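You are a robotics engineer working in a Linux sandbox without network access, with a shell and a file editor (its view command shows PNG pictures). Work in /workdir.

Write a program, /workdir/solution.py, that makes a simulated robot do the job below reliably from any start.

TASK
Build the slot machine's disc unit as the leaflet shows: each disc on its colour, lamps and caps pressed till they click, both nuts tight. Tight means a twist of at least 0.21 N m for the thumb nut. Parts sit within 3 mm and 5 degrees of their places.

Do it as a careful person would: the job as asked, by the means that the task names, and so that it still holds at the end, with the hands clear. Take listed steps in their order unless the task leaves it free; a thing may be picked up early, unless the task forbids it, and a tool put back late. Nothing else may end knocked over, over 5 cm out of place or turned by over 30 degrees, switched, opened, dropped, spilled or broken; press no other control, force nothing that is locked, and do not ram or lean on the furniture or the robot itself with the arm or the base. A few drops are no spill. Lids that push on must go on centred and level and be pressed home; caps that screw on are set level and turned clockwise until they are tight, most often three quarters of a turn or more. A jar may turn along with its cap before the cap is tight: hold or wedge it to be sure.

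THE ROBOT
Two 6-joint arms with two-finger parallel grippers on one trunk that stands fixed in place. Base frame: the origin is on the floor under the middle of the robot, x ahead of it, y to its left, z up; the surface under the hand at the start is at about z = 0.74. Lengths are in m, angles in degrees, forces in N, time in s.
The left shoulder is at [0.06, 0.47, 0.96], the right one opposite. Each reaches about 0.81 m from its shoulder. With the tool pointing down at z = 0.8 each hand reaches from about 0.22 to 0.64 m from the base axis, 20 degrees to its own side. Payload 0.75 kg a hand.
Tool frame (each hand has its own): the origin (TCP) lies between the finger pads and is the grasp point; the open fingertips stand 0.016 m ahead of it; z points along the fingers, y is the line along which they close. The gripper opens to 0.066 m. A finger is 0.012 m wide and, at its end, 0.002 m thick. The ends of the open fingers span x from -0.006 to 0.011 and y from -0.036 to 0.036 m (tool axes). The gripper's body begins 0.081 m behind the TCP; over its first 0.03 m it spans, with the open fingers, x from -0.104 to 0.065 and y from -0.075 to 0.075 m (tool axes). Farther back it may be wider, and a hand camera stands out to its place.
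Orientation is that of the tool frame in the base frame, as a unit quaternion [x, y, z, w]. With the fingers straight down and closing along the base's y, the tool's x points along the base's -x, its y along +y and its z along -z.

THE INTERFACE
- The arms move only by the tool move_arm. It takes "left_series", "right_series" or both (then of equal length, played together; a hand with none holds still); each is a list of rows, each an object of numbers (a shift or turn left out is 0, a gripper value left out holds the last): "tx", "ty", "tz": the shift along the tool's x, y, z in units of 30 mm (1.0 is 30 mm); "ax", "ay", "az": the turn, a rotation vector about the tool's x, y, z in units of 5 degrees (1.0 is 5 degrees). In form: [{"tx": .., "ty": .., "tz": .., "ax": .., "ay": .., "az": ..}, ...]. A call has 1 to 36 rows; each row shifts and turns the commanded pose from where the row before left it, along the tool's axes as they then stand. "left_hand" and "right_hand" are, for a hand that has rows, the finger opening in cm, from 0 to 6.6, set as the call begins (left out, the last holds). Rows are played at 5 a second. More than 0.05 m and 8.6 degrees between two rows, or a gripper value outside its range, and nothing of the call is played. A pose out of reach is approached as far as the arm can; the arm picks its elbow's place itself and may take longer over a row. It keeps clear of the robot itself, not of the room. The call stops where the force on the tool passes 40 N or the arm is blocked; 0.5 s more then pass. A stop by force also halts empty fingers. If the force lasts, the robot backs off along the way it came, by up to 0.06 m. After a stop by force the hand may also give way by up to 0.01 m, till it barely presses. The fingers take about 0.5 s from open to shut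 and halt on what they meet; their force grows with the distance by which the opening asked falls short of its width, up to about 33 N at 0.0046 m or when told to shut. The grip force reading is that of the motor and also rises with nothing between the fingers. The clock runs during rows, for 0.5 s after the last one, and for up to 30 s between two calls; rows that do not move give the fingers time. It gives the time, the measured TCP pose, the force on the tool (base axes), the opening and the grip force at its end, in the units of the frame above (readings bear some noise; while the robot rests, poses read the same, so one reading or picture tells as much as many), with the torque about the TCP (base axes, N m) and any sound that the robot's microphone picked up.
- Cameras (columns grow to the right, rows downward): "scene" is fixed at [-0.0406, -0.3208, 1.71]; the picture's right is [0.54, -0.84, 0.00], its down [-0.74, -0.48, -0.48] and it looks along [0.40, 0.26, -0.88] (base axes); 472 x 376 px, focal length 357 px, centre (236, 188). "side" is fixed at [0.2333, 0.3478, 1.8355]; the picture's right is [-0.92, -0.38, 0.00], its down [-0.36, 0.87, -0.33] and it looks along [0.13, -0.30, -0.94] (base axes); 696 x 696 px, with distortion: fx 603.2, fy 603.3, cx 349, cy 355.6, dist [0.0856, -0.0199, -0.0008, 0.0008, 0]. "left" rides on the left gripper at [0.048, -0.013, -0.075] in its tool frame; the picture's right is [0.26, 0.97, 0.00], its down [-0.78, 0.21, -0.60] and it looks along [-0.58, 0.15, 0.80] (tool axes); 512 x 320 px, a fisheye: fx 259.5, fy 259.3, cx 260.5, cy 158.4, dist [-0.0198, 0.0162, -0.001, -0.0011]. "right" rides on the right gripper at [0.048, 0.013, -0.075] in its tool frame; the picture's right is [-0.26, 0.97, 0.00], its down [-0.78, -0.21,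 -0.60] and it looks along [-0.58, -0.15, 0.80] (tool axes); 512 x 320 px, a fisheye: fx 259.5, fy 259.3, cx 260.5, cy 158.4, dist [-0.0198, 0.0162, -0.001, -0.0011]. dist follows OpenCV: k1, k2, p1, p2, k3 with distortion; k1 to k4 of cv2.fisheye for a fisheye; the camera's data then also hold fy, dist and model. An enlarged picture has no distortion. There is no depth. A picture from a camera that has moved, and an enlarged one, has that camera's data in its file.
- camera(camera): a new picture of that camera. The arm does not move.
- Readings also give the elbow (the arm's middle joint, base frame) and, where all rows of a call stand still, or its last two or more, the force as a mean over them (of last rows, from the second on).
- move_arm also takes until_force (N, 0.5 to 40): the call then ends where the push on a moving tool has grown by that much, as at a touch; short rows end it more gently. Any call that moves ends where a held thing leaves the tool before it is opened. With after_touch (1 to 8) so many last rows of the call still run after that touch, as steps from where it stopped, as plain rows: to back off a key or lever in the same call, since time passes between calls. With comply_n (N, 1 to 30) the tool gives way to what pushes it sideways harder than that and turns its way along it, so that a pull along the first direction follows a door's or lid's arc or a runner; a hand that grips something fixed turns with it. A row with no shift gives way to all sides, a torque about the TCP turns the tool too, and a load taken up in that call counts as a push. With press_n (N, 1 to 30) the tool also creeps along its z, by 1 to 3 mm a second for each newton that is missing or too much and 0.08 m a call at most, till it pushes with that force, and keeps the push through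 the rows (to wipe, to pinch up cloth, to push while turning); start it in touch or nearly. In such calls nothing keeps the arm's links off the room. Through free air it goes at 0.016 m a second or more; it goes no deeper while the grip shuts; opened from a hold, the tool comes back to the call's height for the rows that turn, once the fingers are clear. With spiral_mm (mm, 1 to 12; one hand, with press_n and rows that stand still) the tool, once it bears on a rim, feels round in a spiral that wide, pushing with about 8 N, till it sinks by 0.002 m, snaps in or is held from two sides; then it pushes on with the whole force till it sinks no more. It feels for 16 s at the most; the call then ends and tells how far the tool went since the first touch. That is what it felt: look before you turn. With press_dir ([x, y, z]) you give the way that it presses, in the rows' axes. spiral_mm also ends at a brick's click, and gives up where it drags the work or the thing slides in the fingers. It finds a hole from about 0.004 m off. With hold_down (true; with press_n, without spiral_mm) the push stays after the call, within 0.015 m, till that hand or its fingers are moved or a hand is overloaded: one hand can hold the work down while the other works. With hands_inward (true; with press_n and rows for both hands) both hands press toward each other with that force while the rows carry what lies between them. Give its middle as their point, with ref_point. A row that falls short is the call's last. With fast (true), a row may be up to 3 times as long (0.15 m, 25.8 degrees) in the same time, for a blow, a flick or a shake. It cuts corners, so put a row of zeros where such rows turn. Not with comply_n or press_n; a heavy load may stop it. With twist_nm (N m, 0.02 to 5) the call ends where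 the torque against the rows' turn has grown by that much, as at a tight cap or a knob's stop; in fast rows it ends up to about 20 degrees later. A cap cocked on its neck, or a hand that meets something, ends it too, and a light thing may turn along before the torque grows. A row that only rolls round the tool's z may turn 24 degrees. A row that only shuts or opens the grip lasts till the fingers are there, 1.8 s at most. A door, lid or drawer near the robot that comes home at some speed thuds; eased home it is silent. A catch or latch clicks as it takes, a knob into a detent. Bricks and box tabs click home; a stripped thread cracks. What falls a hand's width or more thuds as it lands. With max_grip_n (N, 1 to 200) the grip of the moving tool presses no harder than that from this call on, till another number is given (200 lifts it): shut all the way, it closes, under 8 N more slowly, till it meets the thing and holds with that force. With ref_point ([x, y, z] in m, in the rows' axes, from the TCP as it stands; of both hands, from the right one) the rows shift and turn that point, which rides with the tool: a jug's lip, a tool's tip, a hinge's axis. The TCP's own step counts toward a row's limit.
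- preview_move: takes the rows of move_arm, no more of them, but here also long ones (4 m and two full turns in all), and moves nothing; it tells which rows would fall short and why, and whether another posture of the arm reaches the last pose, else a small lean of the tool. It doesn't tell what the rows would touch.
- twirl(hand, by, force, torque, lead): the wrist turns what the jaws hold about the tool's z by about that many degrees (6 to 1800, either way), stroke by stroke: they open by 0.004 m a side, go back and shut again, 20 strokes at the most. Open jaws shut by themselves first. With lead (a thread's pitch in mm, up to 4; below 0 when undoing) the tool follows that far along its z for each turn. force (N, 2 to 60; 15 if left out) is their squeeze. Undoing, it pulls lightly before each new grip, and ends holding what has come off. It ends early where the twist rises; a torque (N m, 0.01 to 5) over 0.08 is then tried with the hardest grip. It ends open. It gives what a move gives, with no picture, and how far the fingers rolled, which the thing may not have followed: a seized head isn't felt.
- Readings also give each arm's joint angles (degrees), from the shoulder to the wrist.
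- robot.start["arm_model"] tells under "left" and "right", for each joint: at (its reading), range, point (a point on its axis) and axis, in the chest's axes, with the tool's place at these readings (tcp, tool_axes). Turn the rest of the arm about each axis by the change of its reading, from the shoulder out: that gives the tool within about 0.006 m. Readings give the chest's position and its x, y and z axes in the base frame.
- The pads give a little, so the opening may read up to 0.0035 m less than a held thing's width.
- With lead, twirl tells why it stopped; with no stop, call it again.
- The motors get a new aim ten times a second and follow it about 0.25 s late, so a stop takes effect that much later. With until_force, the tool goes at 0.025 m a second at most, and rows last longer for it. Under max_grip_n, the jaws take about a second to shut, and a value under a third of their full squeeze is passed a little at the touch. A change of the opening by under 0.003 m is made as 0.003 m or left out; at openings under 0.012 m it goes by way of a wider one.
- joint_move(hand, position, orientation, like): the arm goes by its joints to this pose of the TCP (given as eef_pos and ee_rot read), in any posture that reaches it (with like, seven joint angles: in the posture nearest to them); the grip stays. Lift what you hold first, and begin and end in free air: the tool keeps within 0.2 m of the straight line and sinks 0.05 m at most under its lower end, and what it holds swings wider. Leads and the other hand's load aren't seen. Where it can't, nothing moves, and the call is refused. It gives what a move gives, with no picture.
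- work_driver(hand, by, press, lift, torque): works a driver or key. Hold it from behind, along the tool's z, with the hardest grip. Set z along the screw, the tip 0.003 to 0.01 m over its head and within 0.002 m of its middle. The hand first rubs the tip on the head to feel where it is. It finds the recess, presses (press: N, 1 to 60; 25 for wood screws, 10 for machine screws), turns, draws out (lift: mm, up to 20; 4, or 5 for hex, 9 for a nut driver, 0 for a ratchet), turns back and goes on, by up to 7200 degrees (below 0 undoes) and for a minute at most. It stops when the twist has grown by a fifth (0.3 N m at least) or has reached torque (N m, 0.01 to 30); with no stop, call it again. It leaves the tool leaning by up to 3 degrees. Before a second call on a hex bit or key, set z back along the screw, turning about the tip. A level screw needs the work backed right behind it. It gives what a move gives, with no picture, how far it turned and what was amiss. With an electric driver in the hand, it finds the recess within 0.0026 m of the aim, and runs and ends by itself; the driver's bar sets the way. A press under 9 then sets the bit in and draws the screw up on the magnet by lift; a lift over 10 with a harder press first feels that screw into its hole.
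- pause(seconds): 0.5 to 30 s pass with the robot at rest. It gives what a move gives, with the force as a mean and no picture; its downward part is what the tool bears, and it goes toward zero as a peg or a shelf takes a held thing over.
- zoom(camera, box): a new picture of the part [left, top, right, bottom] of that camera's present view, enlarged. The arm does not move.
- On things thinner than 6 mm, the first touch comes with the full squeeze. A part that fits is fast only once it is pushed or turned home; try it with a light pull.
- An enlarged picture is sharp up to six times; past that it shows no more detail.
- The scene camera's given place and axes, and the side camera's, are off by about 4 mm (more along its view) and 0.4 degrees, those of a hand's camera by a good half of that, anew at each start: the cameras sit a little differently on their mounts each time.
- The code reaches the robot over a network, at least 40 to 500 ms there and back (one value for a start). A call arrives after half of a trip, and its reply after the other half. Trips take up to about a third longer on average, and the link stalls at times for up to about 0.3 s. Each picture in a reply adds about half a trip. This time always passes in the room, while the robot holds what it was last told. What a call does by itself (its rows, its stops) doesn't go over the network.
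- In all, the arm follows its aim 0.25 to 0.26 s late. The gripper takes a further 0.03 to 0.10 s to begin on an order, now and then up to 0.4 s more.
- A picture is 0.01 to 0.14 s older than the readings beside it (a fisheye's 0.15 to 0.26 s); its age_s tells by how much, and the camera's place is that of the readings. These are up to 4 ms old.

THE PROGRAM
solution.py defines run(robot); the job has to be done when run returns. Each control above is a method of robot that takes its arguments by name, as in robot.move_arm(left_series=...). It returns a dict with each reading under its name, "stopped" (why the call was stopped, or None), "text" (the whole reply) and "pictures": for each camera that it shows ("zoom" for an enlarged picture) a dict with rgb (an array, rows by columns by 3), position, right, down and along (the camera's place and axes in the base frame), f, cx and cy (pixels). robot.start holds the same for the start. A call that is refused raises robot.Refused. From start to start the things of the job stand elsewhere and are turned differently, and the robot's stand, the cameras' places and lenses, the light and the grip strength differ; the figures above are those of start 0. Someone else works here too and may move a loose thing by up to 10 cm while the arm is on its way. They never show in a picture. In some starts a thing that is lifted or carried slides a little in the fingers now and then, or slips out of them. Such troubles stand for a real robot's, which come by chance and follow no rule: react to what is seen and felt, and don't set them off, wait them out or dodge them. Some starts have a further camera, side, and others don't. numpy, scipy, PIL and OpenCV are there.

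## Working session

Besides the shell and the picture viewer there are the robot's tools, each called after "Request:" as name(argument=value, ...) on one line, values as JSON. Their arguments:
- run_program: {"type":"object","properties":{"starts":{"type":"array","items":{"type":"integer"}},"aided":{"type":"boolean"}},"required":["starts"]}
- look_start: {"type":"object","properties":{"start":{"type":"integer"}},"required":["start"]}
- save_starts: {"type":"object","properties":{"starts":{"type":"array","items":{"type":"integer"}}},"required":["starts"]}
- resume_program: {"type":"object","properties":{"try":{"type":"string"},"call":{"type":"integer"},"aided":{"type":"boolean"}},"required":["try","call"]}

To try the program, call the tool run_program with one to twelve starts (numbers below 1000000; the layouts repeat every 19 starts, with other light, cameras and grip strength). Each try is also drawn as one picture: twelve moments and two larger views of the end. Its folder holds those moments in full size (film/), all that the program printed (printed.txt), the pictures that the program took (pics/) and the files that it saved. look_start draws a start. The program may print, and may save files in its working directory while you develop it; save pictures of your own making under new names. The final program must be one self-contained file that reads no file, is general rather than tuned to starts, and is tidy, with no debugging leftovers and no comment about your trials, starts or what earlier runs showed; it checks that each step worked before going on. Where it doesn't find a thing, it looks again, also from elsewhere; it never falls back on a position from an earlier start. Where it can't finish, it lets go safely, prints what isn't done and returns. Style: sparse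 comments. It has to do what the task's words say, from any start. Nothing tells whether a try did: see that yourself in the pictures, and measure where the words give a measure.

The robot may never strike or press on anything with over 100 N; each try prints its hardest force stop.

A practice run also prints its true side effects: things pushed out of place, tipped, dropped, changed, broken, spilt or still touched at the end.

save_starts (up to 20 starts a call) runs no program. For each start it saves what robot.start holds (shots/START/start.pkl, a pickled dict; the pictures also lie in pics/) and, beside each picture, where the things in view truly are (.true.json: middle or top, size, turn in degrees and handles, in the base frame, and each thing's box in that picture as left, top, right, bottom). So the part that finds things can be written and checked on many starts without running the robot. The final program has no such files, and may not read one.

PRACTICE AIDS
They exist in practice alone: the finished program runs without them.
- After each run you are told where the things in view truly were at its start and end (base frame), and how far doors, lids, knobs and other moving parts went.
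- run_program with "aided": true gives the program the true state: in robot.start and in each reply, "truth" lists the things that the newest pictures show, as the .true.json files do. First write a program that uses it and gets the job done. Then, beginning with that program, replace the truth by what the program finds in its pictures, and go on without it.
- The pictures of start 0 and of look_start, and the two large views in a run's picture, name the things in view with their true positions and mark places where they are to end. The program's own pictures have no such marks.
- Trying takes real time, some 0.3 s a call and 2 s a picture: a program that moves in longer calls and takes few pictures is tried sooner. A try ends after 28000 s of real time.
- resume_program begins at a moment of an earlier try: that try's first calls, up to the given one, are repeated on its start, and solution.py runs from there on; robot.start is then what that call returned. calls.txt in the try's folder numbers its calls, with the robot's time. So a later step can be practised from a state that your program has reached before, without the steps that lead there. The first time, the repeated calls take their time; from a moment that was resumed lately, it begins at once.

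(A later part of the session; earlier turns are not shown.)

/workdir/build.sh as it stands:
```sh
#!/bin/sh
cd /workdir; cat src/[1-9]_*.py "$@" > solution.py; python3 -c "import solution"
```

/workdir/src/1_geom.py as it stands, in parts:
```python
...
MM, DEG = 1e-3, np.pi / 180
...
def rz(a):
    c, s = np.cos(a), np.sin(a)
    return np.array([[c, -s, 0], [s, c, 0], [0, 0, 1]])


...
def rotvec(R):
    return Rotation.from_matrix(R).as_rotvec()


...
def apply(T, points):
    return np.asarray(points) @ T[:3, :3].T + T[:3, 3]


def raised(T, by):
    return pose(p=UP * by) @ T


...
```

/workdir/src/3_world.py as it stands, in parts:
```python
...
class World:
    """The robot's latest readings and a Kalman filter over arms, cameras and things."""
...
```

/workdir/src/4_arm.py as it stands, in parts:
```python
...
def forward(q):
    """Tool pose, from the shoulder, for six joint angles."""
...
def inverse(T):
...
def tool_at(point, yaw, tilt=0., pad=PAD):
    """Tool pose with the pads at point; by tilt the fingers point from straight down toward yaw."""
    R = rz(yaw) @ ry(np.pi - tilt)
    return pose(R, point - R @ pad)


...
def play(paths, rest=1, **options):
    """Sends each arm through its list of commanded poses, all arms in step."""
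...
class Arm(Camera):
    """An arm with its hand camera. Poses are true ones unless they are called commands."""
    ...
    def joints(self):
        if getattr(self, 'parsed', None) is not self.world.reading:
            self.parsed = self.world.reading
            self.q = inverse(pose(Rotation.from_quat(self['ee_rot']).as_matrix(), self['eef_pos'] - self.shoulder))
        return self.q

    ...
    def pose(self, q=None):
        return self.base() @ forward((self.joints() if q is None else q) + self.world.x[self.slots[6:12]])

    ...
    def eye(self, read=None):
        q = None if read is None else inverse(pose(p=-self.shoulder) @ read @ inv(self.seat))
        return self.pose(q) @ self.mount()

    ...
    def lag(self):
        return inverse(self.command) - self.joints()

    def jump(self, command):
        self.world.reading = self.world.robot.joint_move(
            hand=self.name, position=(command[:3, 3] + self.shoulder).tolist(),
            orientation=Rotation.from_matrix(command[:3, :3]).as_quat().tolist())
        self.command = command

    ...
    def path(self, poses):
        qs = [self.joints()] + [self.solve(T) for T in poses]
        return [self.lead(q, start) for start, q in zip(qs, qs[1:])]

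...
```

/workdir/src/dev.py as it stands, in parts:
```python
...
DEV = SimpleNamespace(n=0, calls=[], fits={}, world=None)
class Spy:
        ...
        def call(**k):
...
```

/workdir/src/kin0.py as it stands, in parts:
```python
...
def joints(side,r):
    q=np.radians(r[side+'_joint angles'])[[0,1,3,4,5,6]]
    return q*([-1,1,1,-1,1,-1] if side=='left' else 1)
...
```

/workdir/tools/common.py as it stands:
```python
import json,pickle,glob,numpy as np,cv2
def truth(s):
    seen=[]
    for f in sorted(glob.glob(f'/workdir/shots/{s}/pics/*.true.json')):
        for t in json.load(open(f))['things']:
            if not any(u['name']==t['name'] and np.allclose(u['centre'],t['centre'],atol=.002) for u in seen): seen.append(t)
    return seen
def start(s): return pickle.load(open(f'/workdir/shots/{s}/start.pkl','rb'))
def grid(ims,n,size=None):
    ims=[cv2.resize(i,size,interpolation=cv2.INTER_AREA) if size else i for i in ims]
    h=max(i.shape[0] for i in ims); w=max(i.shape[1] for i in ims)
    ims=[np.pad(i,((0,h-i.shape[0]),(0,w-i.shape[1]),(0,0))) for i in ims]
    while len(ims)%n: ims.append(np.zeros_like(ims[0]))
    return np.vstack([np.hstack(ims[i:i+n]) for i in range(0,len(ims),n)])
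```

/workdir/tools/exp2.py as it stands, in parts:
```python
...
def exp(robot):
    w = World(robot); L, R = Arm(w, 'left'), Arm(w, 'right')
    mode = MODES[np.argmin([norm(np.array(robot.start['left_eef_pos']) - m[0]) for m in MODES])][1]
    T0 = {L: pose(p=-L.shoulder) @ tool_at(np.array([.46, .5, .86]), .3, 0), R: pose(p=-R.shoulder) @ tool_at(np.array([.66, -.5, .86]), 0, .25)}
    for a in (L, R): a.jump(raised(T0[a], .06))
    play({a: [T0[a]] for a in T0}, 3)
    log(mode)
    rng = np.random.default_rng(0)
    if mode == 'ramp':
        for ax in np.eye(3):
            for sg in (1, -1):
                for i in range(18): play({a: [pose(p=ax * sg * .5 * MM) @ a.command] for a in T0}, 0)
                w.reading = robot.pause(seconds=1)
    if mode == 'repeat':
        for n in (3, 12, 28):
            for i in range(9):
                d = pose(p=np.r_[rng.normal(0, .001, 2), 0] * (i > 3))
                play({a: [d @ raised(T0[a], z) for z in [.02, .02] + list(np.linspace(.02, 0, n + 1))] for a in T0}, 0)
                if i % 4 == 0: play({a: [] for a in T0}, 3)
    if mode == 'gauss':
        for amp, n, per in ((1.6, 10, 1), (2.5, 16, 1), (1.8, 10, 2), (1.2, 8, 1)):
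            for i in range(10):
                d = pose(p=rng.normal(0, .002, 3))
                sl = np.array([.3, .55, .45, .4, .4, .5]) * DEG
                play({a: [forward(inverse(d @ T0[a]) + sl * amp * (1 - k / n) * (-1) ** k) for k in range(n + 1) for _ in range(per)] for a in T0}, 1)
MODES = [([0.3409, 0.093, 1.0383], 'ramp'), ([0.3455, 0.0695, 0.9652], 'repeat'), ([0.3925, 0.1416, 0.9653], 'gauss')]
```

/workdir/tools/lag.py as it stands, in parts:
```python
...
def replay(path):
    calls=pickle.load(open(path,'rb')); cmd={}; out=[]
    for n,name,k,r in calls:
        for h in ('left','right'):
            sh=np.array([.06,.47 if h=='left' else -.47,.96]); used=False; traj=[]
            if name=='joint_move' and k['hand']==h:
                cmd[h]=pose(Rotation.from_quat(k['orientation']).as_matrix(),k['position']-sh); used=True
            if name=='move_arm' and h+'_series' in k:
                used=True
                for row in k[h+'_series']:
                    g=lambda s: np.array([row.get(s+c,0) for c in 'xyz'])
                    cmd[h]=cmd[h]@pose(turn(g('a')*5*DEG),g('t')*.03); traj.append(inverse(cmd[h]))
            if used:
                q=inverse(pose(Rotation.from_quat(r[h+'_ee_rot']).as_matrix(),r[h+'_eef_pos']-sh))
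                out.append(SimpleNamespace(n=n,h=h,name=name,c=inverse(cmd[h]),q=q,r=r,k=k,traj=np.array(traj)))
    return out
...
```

```bash
cd /workdir && cat > /tmp/a.py <<'E'
import sys; sys.path.insert(0,'tools')
from lag import *
for f in (1,2,3):
  o=replay('runs/007_start%d/calls.pkl'%f)
  for h in ('left','right'):
    ss=[s for s in o if s.h==h][1:]
    q=np.array([s.q/DEG for s in ss]); j=np.array([s.r[h+'_joint angles'] for s in ss])[:,[0,1,3,4,5,6]]
    sg=np.sign([np.corrcoef(q[:,k],j[:,k])[0,1] for k in range(6)])
    print(f,h,sg,(q-j*sg).mean(0),(q-j*sg).std(0))
    # regress lag on torque
    T=[]
    for s in ss:
        X=forward(s.q); W=lambda q: apply(forward(q),(0,0,-.2))
        Jv=np.column_stack([(W(s.q+d*1e-6)-W(s.q))/1e-6 for d in np.eye(6)]); Jw=np.column_stack([rotvec(forward(s.q+d*1e-6)[:3,:3]@X[:3,:3].T)/1e-6 for d in np.eye(6)])
        T.append(Jv.T@s.r[h+'_force']+Jw.T@s.r[h+'_moment'])
    T=np.array(T); l=np.array([(s.c-s.q)/DEG for s in ss])
    if f==2 and h=='right':
        for s,t,ll in zip(ss,T,l): print(s.n,t,ll,np.array(s.r[h+'_force']))
E
python3 /tmp/a.py
```

```text
1 left [-1.00  1.00  1.00 -1.00  1.00 -1.00] [ 0.03 -0.13  0.10  0.00  0.00 -0.04] [ 0.03  0.04  0.05  0.05  0.07  0.07]
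1 right [ 1.00  1.00  1.00  1.00  1.00  1.00] [-0.01 -0.14  0.16 -0.02 -0.07  0.07] [ 0.02  0.06  0.09  0.06  0.09  0.05]
2 left [-1.00  1.00  1.00 -1.00  1.00 -1.00] [ 0.04 -0.10  0.08  0.01  0.02 -0.04] [ 0.02  0.04  0.04  0.03  0.05  0.05]
2 right [ 1.00  1.00  1.00  1.00  1.00  1.00] [-0.01 -0.18  0.18 -0.01 -0.09  0.08] [ 0.01  0.06  0.11  0.04  0.08  0.05]
3 [ 0.08 -1.29 -0.81 -0.02  0.11  0.07] [ 0.20 -0.27 -0.39  0.18 -0.11 -0.32] [ 1.50  0.20  2.80]
4 [ 0.02 -1.47 -0.89 -0.06  0.06  0.05] [ 0.21 -0.47 -0.53  0.18  0.24 -0.30] [ 1.20  0.10  3.00]
5 [-0.81 -1.35 -0.85  0.00  0.10  0.03] [ 0.21 -0.51 -0.49  0.18  0.23 -0.30] [ 1.50 -1.50  2.90]
6 [-0.64 -1.29 -0.79  0.03  0.08  0.07] [ 0.21 -0.56 -0.42  0.17 -0.01 -0.19] [ 1.20 -1.10  2.70]
7 [ 0.02 -0.87 -0.74  0.00  0.08  0.07] [ 0.21 -0.58 -0.34  0.17  0.03 -0.18] [ 2.70  0.00  2.20]
8 [-0.26 -1.22 -0.82 -0.02  0.05  0.03] [ 0.19 -0.75 -0.17  0.17  0.05 -0.21] [ 1.70 -0.50  2.60]
9 [ 0.42 -0.90 -0.95 -0.07  0.06  0.03] [ 0.08 -0.89 -0.35  0.20  0.14 -0.21] [ 4.40  0.60  2.50]
10 [-0.20 -0.83 -0.83 -0.02  0.09  0.03] [ 0.08 -0.89 -0.35  0.20  0.14 -0.21] [ 3.70 -0.50  2.30]
11 [ 0.19 -1.03 -0.84 -0.03  0.04  0.00] [ 0.19 -0.89  0.16  0.17 -0.26 -0.09] [ 2.70  0.20  2.40]
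12 [-0.41  0.06 -0.58 -0.03  0.09  0.08] [ 0.16 -1.42  0.34  0.21 -0.38 -0.13] [ 5.60 -0.90  1.00]
13 [ 0.30 -0.94 -0.86  0.00  0.10  0.09] [ 0.11 -1.00  0.16  0.19 -0.15 -0.18] [ 3.60  0.50  2.50]
14 [ 0.39 -0.74 -0.73 -0.00  0.06  0.04] [ 0.17 -0.88  0.11  0.17 -0.22 -0.12] [ 3.20  0.60  2.00]
15 [-0.30 -0.55 -0.66 -0.02  0.06  0.01] [ 0.17 -0.88  0.10  0.17 -0.21 -0.12] [ 3.40 -0.70  1.70]
16 [ 0.16 -1.08 -0.72 -0.03  0.09  0.00] [ 0.20 -1.03  0.52  0.15 -0.25 -0.07] [ 1.70  0.20  2.40]
17 [ 0.09 -1.55 -0.97 -0.03  0.07  0.01] [ 0.20 -1.03  0.52  0.15 -0.25 -0.07] [ 1.60  0.10  3.20]
18 [ 0.12 -0.95 -0.66 -0.05  0.10 -0.02] [ 0.19 -1.07  0.53  0.16 -0.34 -0.09] [ 1.80  0.10  2.20]
19 [ 0.37 -0.66 -0.69  0.02  0.11  0.02] [ 0.19 -1.09  0.67  0.17 -0.57 -0.09] [ 3.50  0.50  2.00]
20 [-0.06 -0.33 -0.60 -0.04  0.06  0.01] [ 0.18 -1.06  0.43  0.17 -0.35 -0.10] [ 4.00 -0.30  1.40]
21 [-0.24 -0.17 -0.32 -0.05  0.10  0.03] [ 0.10 -1.30  0.68  0.20 -0.48 -0.20] [ 2.40 -0.50  0.90]
22 [ 0.24 -1.07 -0.81 -0.03  0.08  0.00] [ 0.10 -1.30  0.68  0.20 -0.48 -0.20] [ 2.50  0.30  2.50]
23 [-0.25 -0.92 -0.47 -0.06  0.07 -0.03] [ 0.20 -1.25  1.03  0.17 -0.77 -0.09] [ 0.10 -0.50  1.80]
24 [ 0.03 -0.54 -0.88 -0.01  0.05 -0.02] [ 0.14 -1.42  0.77  0.20 -0.69 -0.16] [ 5.40 -0.30  2.00]
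25 [ 0.19 -0.47 -0.68 -0.01  0.07 -0.00] [ 0.25 -1.17  0.70  0.16 -0.64 -0.03] [ 4.10  0.10  1.70]
26 [ 0.21 -1.23 -0.65 -0.00  0.07  0.02] [ 0.22 -1.12  1.23  0.15 -0.88 -0.07] [ 0.30  0.40  2.40]
27 [-0.25 -1.03 -0.61 -0.02  0.13  0.01] [ 0.22 -1.12  1.23  0.13 -0.88  0.06] [ 1.10 -0.50  2.30]
28 [ 0.51 -0.28 -0.63  0.01  0.06  0.02] [ 0.17 -1.22  0.70  0.19 -0.70 -0.12] [ 4.50  0.70  1.40]
29 [-0.14 -0.80 -0.82 -0.05  0.06 -0.03] [ 0.17 -1.22  0.70  0.19 -0.70 -0.12] [ 3.70 -0.50  2.20]
30 [ 0.02 -0.27 -0.59  0.01  0.09  0.01] [ 0.18 -1.33  0.67  0.19 -0.68 -0.11] [ 4.30 -0.20  1.40]
31 [-0.27  0.16 -0.55 -0.04  0.10  0.00] [ 0.17 -1.22 -0.00  0.20 -0.23 -0.12] [ 5.90 -0.80  0.90]
32 [ 0.16  0.27 -0.47 -0.05  0.08  0.01] [ 0.18 -1.24 -0.12  0.20 -0.10 -0.11] [ 5.70  0.00  0.60]
33 [-0.09  0.48 -0.64 -0.02  0.09  0.01] [ 0.17 -1.17 -0.78  0.09  0.25 -0.07] [ 8.00 -0.60  0.60]
34 [-0.21  0.67 -0.51 -0.05  0.08 -0.00] [ 0.17 -1.18 -0.79  0.09  0.28 -0.07] [ 7.70 -0.80  0.20]
35 [ 0.29  0.16 -0.49 -0.02  0.10 -0.01] [ 0.31 -1.02 -0.60  0.15  0.04  0.15] [ 5.40  0.20  0.80]
36 [-0.23  0.19 -0.64 -0.05  0.03 -0.02] [ 0.24 -0.84 -1.02  0.16  0.41  0.09] [ 6.50 -0.80  0.80]
37 [ 0.43  0.23 -0.67 -0.05  0.10  0.05] [-0.01 -0.80 -1.69  0.23  0.92 -0.18] [ 7.10  0.50  0.90]
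38 [ 0.09  0.22 -0.65 -0.02  0.10  0.01] [ 0.18 -0.52 -1.99  0.18  1.05  0.02] [ 6.80 -0.20  0.90]
39 [-0.39  0.58 -0.50 -0.01  0.10  0.01] [ 0.18 -0.52 -1.99  0.18  1.05  0.02] [ 7.10 -1.10  0.30]
3 left [-1.00  1.00  1.00 -1.00  1.00 -1.00] [-0.00 -0.11  0.09  0.01 -0.02 -0.05] [ 0.04  0.04  0.06  0.06  0.08  0.07]
3 right [ 1.00  1.00  1.00  1.00  1.00  1.00] [ 0.00 -0.14  0.15  0.02 -0.04  0.03] [ 0.04  0.06  0.10  0.05  0.10  0.05]
```

```bash
cd /workdir && python3 - <<'E'
s=open('tools/exp2.py').read()
a=s.index("    if mode == 'ramp':"); b=s.index('MODES =')
s=s[:a]+'''    if mode == 'ramp':
        print(robot.preview_move(right_series=[{'tx':0.}])['text'])
        print(robot.preview_move(right_series=[{'tx':-10.}])['text'])
        print(w.reading['text'])
        for i in range(14):
            for a in (L, R): a.jump(raised(T0[a], .04)); a.jump(T0[a])
    if mode == 'repeat':
        for i in range(30):
            play({a: [raised(T0[a], z) for z in [.04, .04] + list(np.linspace(.04, 0, 9))] for a in T0}, 0)
        for i in range(6):
            for a in (L, R): a.jump(T0[a])
            play({a: [raised(T0[a], z) for z in [.04, .04] + list(np.linspace(.04, 0, 9))] for a in T0}, 0)
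    if mode == 'gauss':
        for i in range(20): play({a: [] for a in T0}, 10)
        for ax, sg in (((1, 0, 0), 1), ((1, 0, 0), -1), ((0, 0, 1), -1)):
            for i in range(20): R.jump(pose(p=np.array(ax) * sg * .5 * MM) @ R.command)
'''+s[b:]
open('tools/exp3.py','w').write(s)
E
./build.sh src/dev.py tools/exp3.py
```

```text
(no output)
```

Request:
run_program(starts=[1,2,3], aided=true)

```text
start 1: the program ran to its end; ended at 65 s after 61 calls; force stops 0; side effects: none; picture: runs/008_start1/film.png
truly, at the start (base frame, m): disc chassis middle [0.459, 0.101, 0.781], turned -85.0 degrees; fruit disc middle [0.387, 0.534, 0.755], turned -45.0 degrees; fruit disc middle [0.451, 0.385, 0.755], turned -171.0 degrees; fruit disc middle [0.669, 0.403, 0.755], turned 39.0 degrees; window bar middle [0.295, 0.173, 0.757], turned -77.0 degrees; spacer middle [0.515, -0.178, 0.758], turned -95.0 degrees; spacer middle [0.506, -0.281, 0.758], turned -95.0 degrees; lamp middle [0.614, -0.186, 0.753], turned -95.0 degrees; hub cap middle [0.564, -0.182, 0.752], turned -95.0 degrees; lamp middle [0.61, -0.237, 0.753], turned -95.0 degrees; hub cap middle [0.56, -0.233, 0.752], turned -95.0 degrees; lamp middle [0.606, -0.289, 0.753], turned -95.0 degrees; hub cap middle [0.556, -0.285, 0.752], turned -95.0 degrees; thumb nut middle [0.465, -0.174, 0.751], turned -95.0 degrees; thumb nut middle [0.457, -0.277, 0.751], turned -95.0 degrees; wooden rest middle [0.295, 0.173, 0.747], turned -77.0 degrees
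truly, at the end (base frame, m): disc chassis middle [0.459, 0.101, 0.781], turned -85.0 degrees; fruit disc middle [0.387, 0.534, 0.755], turned -45.0 degrees; fruit disc middle [0.451, 0.385, 0.755], turned -171.0 degrees; fruit disc middle [0.669, 0.403, 0.755], turned 39.0 degrees; window bar middle [0.295, 0.173, 0.757], turned -77.0 degrees; spacer middle [0.515, -0.178, 0.758], turned -95.0 degrees; spacer middle [0.506, -0.281, 0.758], turned -95.0 degrees; lamp middle [0.614, -0.186, 0.753], turned -95.0 degrees; hub cap middle [0.564, -0.182, 0.752], turned -95.0 degrees; lamp middle [0.61, -0.237, 0.753], turned -95.0 degrees; hub cap middle [0.56, -0.233, 0.752], turned -95.0 degrees; lamp middle [0.606, -0.289, 0.753], turned -95.0 degrees; hub cap middle [0.556, -0.285, 0.752], turned -95.0 degrees; thumb nut middle [0.465, -0.174, 0.751], turned -95.0 degrees; thumb nut middle [0.457, -0.277, 0.751], turned -95.0 degrees; parts tray middle [0.535, -0.232, 0.746], turned -95.0 degrees
#3 t6 ramp
every row is in reach
  #5 preview_move {'right hand would fall short': 'row 1 (row 1: the arm is stretched; short by 0.255 m and 0.0 degrees; no clear posture reaches the last pose from here)'}
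right hand would fall short: row 1 (row 1: the arm is stretched; short by 0.255 m and 0.0 degrees; no clear posture reaches the last pose from here)
t: 5.5
left_eef_pos: [0.4612, 0.5005, 0.8694]
left_ee_rot: [-0.146, 0.989, 0.0, -0.004]
left_force: [0.9, -1.1, 1.6]
left_mean force: [0.5, -0.65, 1.88]
left_moment: [0.01, 0.09, 0.07]
left_grip_width: 0.066
left_grasp_force: 0.0
left_joint angles: [-4.4, 17.9, 0.0, 103.9, 0.1, 58.6, 12.4]
left_elbow: [0.2089, 0.4809, 1.227]
right_eef_pos: [0.6571, -0.4978, 0.8657]
right_ee_rot: [-0.002, 0.993, -0.001, 0.116]
right_force: [1.5, 0.0, 2.6]
right_mean force: [2.11, 0.17, 2.14]
right_moment: [0.01, 0.08, -0.01]
right_grip_width: 0.066
right_grasp_force: 0.1
right_joint angles: [-2.9, 46.5, 0.0, 55.7, 0.8, 64.6, -3.5]
right_elbow: [0.3181, -0.483, 1.1232]
left joints allow a turn about the tool's z of: [180.0, -160.0]
right joints allow a turn about the tool's z of: [170.0, -170.0]
chest position: [-0.0, -0.0001, 0.9599]
chest axes: [[1.0, 0.0, 0.0], [0.0, 1.0, 0.0], [0.0, 0.0, 1.0]]

start 2: the program ran to its end; ended at 127 s after 51 calls; force stops 0; side effects: none; picture: runs/008_start2/film.png
truly, at the start (base frame, m): disc chassis middle [0.461, 0.061, 0.781], turned -97.0 degrees; fruit disc middle [0.323, 0.527, 0.755], turned 84.0 degrees; fruit disc middle [0.286, 0.358, 0.755], turned -8.0 degrees; fruit disc middle [0.533, 0.414, 0.755], turned 68.0 degrees; window bar middle [0.257, 0.019, 0.757], turned -75.0 degrees; spacer middle [0.476, -0.301, 0.758], turned -53.0 degrees; spacer middle [0.538, -0.384, 0.758], turned -53.0 degrees; lamp middle [0.556, -0.241, 0.753], turned -53.0 degrees; hub cap middle [0.516, -0.271, 0.752], turned -53.0 degrees; lamp middle [0.587, -0.283, 0.753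], turned -53.0 degrees; hub cap middle [0.547, -0.313, 0.752], turned -53.0 degrees; lamp middle [0.618, -0.324, 0.753], turned -53.0 degrees; hub cap middle [0.578, -0.354, 0.752], turned -53.0 degrees; thumb nut middle [0.436, -0.331, 0.751], turned -53.0 degrees; thumb nut middle [0.498, -0.414, 0.751], turned -53.0 degrees; wooden rest middle [0.257, 0.019, 0.747], turned -75.0 degrees
truly, at the end (base frame, m): disc chassis middle [0.461, 0.061, 0.781], turned -97.0 degrees; fruit disc middle [0.323, 0.527, 0.755], turned 84.0 degrees; fruit disc middle [0.286, 0.358, 0.755], turned -8.0 degrees; fruit disc middle [0.533, 0.414, 0.755], turned 68.0 degrees; window bar middle [0.257, 0.019, 0.757], turned -75.0 degrees; spacer middle [0.476, -0.301, 0.758], turned -53.0 degrees; spacer middle [0.538, -0.384, 0.758], turned -53.0 degrees; lamp middle [0.556, -0.241, 0.753], turned -53.0 degrees; hub cap middle [0.516, -0.271, 0.752], turned -53.0 degrees; lamp middle [0.587, -0.283, 0.753], turned -53.0 degrees; hub cap middle [0.547, -0.313, 0.752], turned -53.0 degrees; lamp middle [0.618, -0.324, 0.753], turned -53.0 degrees; hub cap middle [0.578, -0.354, 0.752], turned -53.0 degrees; thumb nut middle [0.436, -0.331, 0.751], turned -53.0 degrees; thumb nut middle [0.498, -0.414, 0.751], turned -53.0 degrees; parts tray middle [0.527, -0.328, 0.746], turned -53.0 degrees
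#3 t5 repeat

start 3: the program ran to its end; ended at 108 s after 83 calls; force stops 0; side effects: none; picture: runs/008_start3/film.png
truly, at the start (base frame, m): disc chassis middle [0.478, 0.107, 0.781], turned -110.0 degrees; fruit disc middle [0.564, 0.575, 0.755], turned -168.0 degrees; fruit disc middle [0.465, 0.413, 0.755], turned -60.0 degrees; fruit disc middle [0.708, 0.343, 0.755], turned -34.0 degrees; window bar middle [0.303, 0.116, 0.757], turned -101.0 degrees; spacer middle [0.312, -0.181, 0.758], turned -93.0 degrees; spacer middle [0.307, -0.285, 0.758], turned -93.0 degrees; lamp middle [0.412, -0.186, 0.753], turned -93.0 degrees; hub cap middle [0.362, -0.183, 0.752], turned -93.0 degrees; lamp middle [0.409, -0.238, 0.753], turned -93.0 degrees; hub cap middle [0.36, -0.235, 0.752], turned -93.0 degrees; lamp middle [0.407, -0.29, 0.753], turned -93.0 degrees; hub cap middle [0.357, -0.287, 0.752], turned -93.0 degrees; thumb nut middle [0.262, -0.179, 0.751], turned -93.0 degrees; thumb nut middle [0.257, -0.283, 0.751], turned -93.0 degrees; wooden rest middle [0.303, 0.116, 0.747], turned -101.0 degrees
truly, at the end (base frame, m): disc chassis middle [0.478, 0.107, 0.781], turned -110.0 degrees; fruit disc middle [0.564, 0.575, 0.755], turned -168.0 degrees; fruit disc middle [0.465, 0.413, 0.755], turned -60.0 degrees; fruit disc middle [0.708, 0.343, 0.755], turned -34.0 degrees; window bar middle [0.303, 0.116, 0.757], turned -101.0 degrees; spacer middle [0.312, -0.181, 0.758], turned -93.0 degrees; spacer middle [0.307, -0.285, 0.758], turned -93.0 degrees; lamp middle [0.412, -0.186, 0.753], turned -93.0 degrees; hub cap middle [0.362, -0.183, 0.752], turned -93.0 degrees; lamp middle [0.409, -0.238, 0.753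], turned -93.0 degrees; hub cap middle [0.36, -0.235, 0.752], turned -93.0 degrees; lamp middle [0.407, -0.29, 0.753], turned -93.0 degrees; hub cap middle [0.357, -0.287, 0.752], turned -93.0 degrees; thumb nut middle [0.262, -0.179, 0.751], turned -93.0 degrees; thumb nut middle [0.257, -0.283, 0.751], turned -93.0 degrees; lint roller middle [0.672, -0.741, 0.766], turned -114.0 degrees
#3 t5 gauss
```

```bash
cd /workdir && cat > /tmp/a.py <<'E'
import sys; sys.path.insert(0,'tools')
from lag import *
np.set_printoptions(precision=1)
for f in (1,2,3):
  o=replay('runs/008_start%d/calls.pkl'%f)
  for h in ('left','right'):
    ss=[s for s in o if s.h==h][1:]
    if f==1: ss=ss[::2]
    if f==2: ss=[s for s in ss if s.name=='move_arm']
    e=np.array([(forward(s.q)-forward(s.c))[:3,3]/MM for s in ss])
    print(f,h)
    for k in range(3): print('  ',' '.join('%.1f'%v for v in e[:,k]))
E
python3 /tmp/a.py
```

```text
1 left
   -2.1 -1.0 -1.3 -1.5 -1.2 -1.4 -1.5 -1.4 -1.2 -1.2 -1.1 -1.1 -1.1 -1.3 -1.3
   -0.5 -0.6 -0.4 -0.4 -0.7 -0.5 -0.8 -0.6 -0.6 -0.6 -0.6 -0.5 -0.5 -0.3 -0.4
   -2.1 -2.0 -1.9 -1.5 -2.3 -1.6 -1.7 -1.7 -1.8 -1.8 -2.2 -2.1 -1.9 -1.8 -1.9
1 right
   -3.4 -2.1 -1.8 -1.6 -2.2 -1.6 -2.0 -1.9 -1.6 -2.0 -2.0 -1.6 -1.7 -1.6 -1.3
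   2.2 1.9 2.0 2.1 2.2 2.0 2.0 1.9 2.1 1.9 1.9 2.1 2.1 2.0 1.9
   -6.3 -6.5 -6.3 -6.4 -6.5 -6.2 -6.3 -6.7 -6.1 -6.7 -6.6 -6.5 -6.3 -7.0 -6.2
2 left
   0.4 -1.7 -0.9 -0.9 -1.5 -1.3 -1.7 -1.7 -1.0 -1.0 -1.1 -1.9 -1.1 -0.8 -2.2 -2.5 -1.7 -1.1 -1.4 -1.9 -1.9 -1.4 -1.7 -2.0 -0.6 -0.5 -0.5 -1.2 -2.2 -0.2 -1.5 -1.0 -1.8 -0.7 -0.4 -1.2 -1.0
   -0.4 -0.7 -0.6 -0.6 -0.5 -0.5 -0.5 -0.5 -0.5 -0.4 -0.4 -0.5 -0.6 -0.6 -0.7 -0.7 -0.5 -0.7 -0.7 -0.7 -0.7 -0.7 -0.7 -0.5 -0.6 -0.6 -0.6 -0.8 -1.0 -0.4 -0.7 -0.6 -0.6 -0.7 -0.5 -0.6 -0.5
   -1.9 -3.5 -1.7 -2.1 -3.1 -2.7 -2.7 -2.6 -3.0 -2.9 -3.4 -3.3 -2.4 -2.5 -2.9 -2.7 -3.7 -2.3 -3.0 -2.8 -2.6 -2.6 -2.7 -3.6 -3.3 -3.1 -3.3 -1.9 -2.8 -2.9 -2.9 -2.8 -1.7 -2.3 -3.0 -2.1 -3.0
2 right
   -2.6 -2.3 -1.2 -1.2 -1.8 -1.4 -2.3 -1.6 -1.0 -0.8 -1.8 -2.6 -1.1 -1.3 -1.2 -1.0 -0.1 -0.4 -1.2 0.5 0.5 -0.5 -1.0 0.7 1.2 0.7 0.2 0.5 0.7 0.7 0.4 -1.3 -3.0 -2.8 -2.6 -2.7 -1.2
   -2.5 -2.4 -2.6 -2.4 -2.5 -2.2 -2.3 -2.3 -2.5 -2.4 -2.3 -2.2 -2.5 -2.5 -2.5 -2.5 -2.6 -2.6 -2.5 -2.7 -2.7 -2.3 -2.2 -2.4 -2.3 -2.5 -2.4 -2.6 -2.7 -2.7 -2.4 -2.1 -2.1 -2.1 -2.2 -2.1 -2.0
   -5.2 -6.8 -6.0 -5.3 -6.7 -5.4 -4.0 -3.2 -3.5 -2.8 -5.5 -6.6 -2.8 -3.2 -2.8 -2.5 0.5 -0.3 -1.5 1.8 1.0 -0.6 -0.8 2.9 4.2 3.6 2.1 3.8 4.4 4.1 3.9 -6.5 -7.8 -7.6 -7.4 -8.5 -5.3
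3 left
   -0.8 -0.8 -0.9 -0.9 -0.9 -0.9 -0.9 -0.9 -0.9 -0.9 -0.9 -0.9 -0.9 -0.9 -0.9 -0.9 -0.9 -0.9 -0.9 -0.9 -0.9
   -1.7 -1.7 -1.7 -1.7 -1.7 -1.7 -1.7 -1.7 -1.7 -1.7 -1.7 -1.7 -1.7 -1.7 -1.7 -1.7 -1.7 -1.7 -1.7 -1.7 -1.7
   -2.2 -2.3 -2.3 -2.3 -2.3 -2.3 -2.3 -2.3 -2.3 -2.3 -2.3 -2.3 -2.3 -2.3 -2.3 -2.3 -2.3 -2.3 -2.3 -2.3 -2.4
3 right
   -2.2 -2.2 -2.2 -2.2 -2.2 -2.2 -2.2 -2.2 -2.2 -2.2 -2.2 -2.2 -2.2 -2.2 -2.2 -2.2 -2.2 -2.2 -2.3 -2.3 -2.3 -2.6 -3.1 -4.6 -5.1 -5.8 -6.2 -6.7 -5.6 -6.1 -5.5 -5.9 -6.2 -6.7 -5.5 -6.0 -6.1 -6.6 -5.6 -6.1 -6.5 -6.0 -5.5 -4.8 -4.1 -3.2 -3.3 -2.9 -3.5 -3.0 -4.3 -3.8 -4.5 -4.9 -4.5 -4.0 -5.1 -4.9 -4.8 -4.5 -4.3 -4.3 -4.8 -4.9 -4.9 -5.1 -5.6 -5.6 -5.8 -5.7 -5.7 -5.7 -5.7 -5.3 -5.2 -5.2 -5.0 -5.0 -4.7 -4.7 -4.4
   -3.1 -3.1 -3.1 -3.1 -3.1 -3.1 -3.1 -3.1 -3.1 -3.1 -3.1 -3.1 -3.1 -3.1 -3.1 -3.1 -3.1 -3.1 -3.1 -3.1 -3.1 -2.9 -2.9 -2.7 -2.7 -2.9 -2.9 -2.9 -2.6 -2.6 -2.8 -2.8 -2.8 -2.8 -2.8 -2.8 -2.7 -2.7 -2.9 -2.9 -2.9 -2.9 -2.9 -2.9 -2.8 -2.8 -2.7 -2.7 -2.5 -2.5 -2.7 -2.7 -2.6 -2.4 -2.4 -2.3 -2.7 -2.6 -2.0 -2.0 -2.3 -2.3 -2.2 -2.2 -2.2 -2.2 -2.3 -2.3 -2.2 -2.2 -2.2 -2.2 -2.2 -2.3 -2.2 -2.2 -2.2 -2.2 -2.2 -2.2 -2.2
   -6.8 -6.8 -6.8 -6.8 -6.8 -6.8 -6.9 -6.9 -6.9 -6.9 -6.9 -6.9 -6.9 -6.9 -6.9 -6.9 -6.9 -7.0 -7.0 -7.0 -7.0 -8.1 -8.1 -11.6 -11.7 -12.4 -12.4 -12.4 -12.8 -12.6 -12.9 -12.9 -12.4 -12.4 -12.3 -12.3 -13.6 -13.7 -12.4 -12.4 -12.3 -12.3 -12.3 -12.2 -12.1 -12.0 -13.7 -13.7 -16.0 -16.0 -19.8 -19.8 -21.2 -23.6 -23.7 -23.7 -25.0 -25.1 -25.2 -25.1 -24.8 -24.3 -24.3 -24.7 -24.2 -24.4 -24.8 -24.3 -24.4 -23.9 -23.4 -22.8 -22.3 -21.7 -22.0 -21.5 -20.9 -20.4 -19.9 -19.4 -18.8
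```

```bash
cd /workdir
cat > tools/exp4.py <<'E'
def run(robot):
    try: exp(Spy(robot))
    finally: pickle.dump(DEV.calls, open('calls.pkl', 'wb'))
def exp(robot):
    w = World(robot); R = Arm(w, 'right')
    mode = MODES[np.argmin([norm(np.array(robot.start['left_eef_pos']) - m[0]) for m in MODES])][1]
    def send(*qs):
        if mode in (1, 3):
            for q in qs: R.jump(forward(q))
        else: play({R: [forward(q) for q in qs]}, 0)
    tip = lambda q: apply(forward(q), (0, 0, .02))
    f = lambda v: ' '.join('%.1f' % x for x in v)
    if mode in (1, 2):
        T0 = tool_at(np.array([.5, 0, -.12]), 0, 0); R.jump(raised(T0, .05)); R.jump(T0); c = inverse(T0)
        for j, step, ax in ((4, .08, 0), (3, .08, 1), (0, .05, 1)):
            for sg in (-1, 1):
                out = []; p = tip(R.joints())
                for i in range(16 if j else 24):
                    c[j] += sg * step * DEG; send(c); out.append((tip(R.joints()) - p) / MM)
                print('joint', j, sg)
                for k in range(3): print('   ', f(np.array(out)[:, k]))
        return
    way = np.array([1, 1, 1, 1, -1, 1]); lag = np.array([.3, -.3, -.1, .15, -.1, .25]) * DEG
    back = np.array([1.1, 1.8, 1.8, .8, .3, 1]) * DEG * way
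    for r, b, tilt in ((.25, .1, 0), (.4, -.2, 0), (.5, .1, 0), (.57, -.1, 0), (.62, 0, .2), (.45, -.3, .1)):
        G = lambda z: inverse(tool_at(np.array([r * np.cos(b), r * np.sin(b), -.13 + z * MM]), b, tilt))
        err = lambda z: rz(-b) @ (tip(R.joints()) - tip(G(z))) / MM
        R.jump(forward(G(30)))
        s = ''
        for i in range(4):
            if mode == 3: send(G(12) + lag - back, G(10) + lag, G(0) + lag)
            else: send(G(12) + lag - back, G(12) + lag - back, G(12) + lag - back * .4, G(11) + lag - back * .1, *[G(z) + lag for z in (9, 6.5, 4, 2, .7, 0)])
            s += f(err(0)) + ' | '
            c = lag.copy(); lag += (G(0) - R.joints()) * (1 if i == 0 else .7)
        for z in (-3, -6, -14):
            send(G(z) + c); s += ' > ' + f(err(z))
        print(r, s, lag / DEG)
E
python3 - <<'E' >> tools/exp4.py
import sys; sys.path.insert(0,'tools')
from common import *
print('MODES =',[(list(start(s)['left_eef_pos']),m) for s,m in ((1,1),(2,2),(3,3),(4,4))])
E
./build.sh src/dev.py tools/exp4.py
```

```text
(no output)
```

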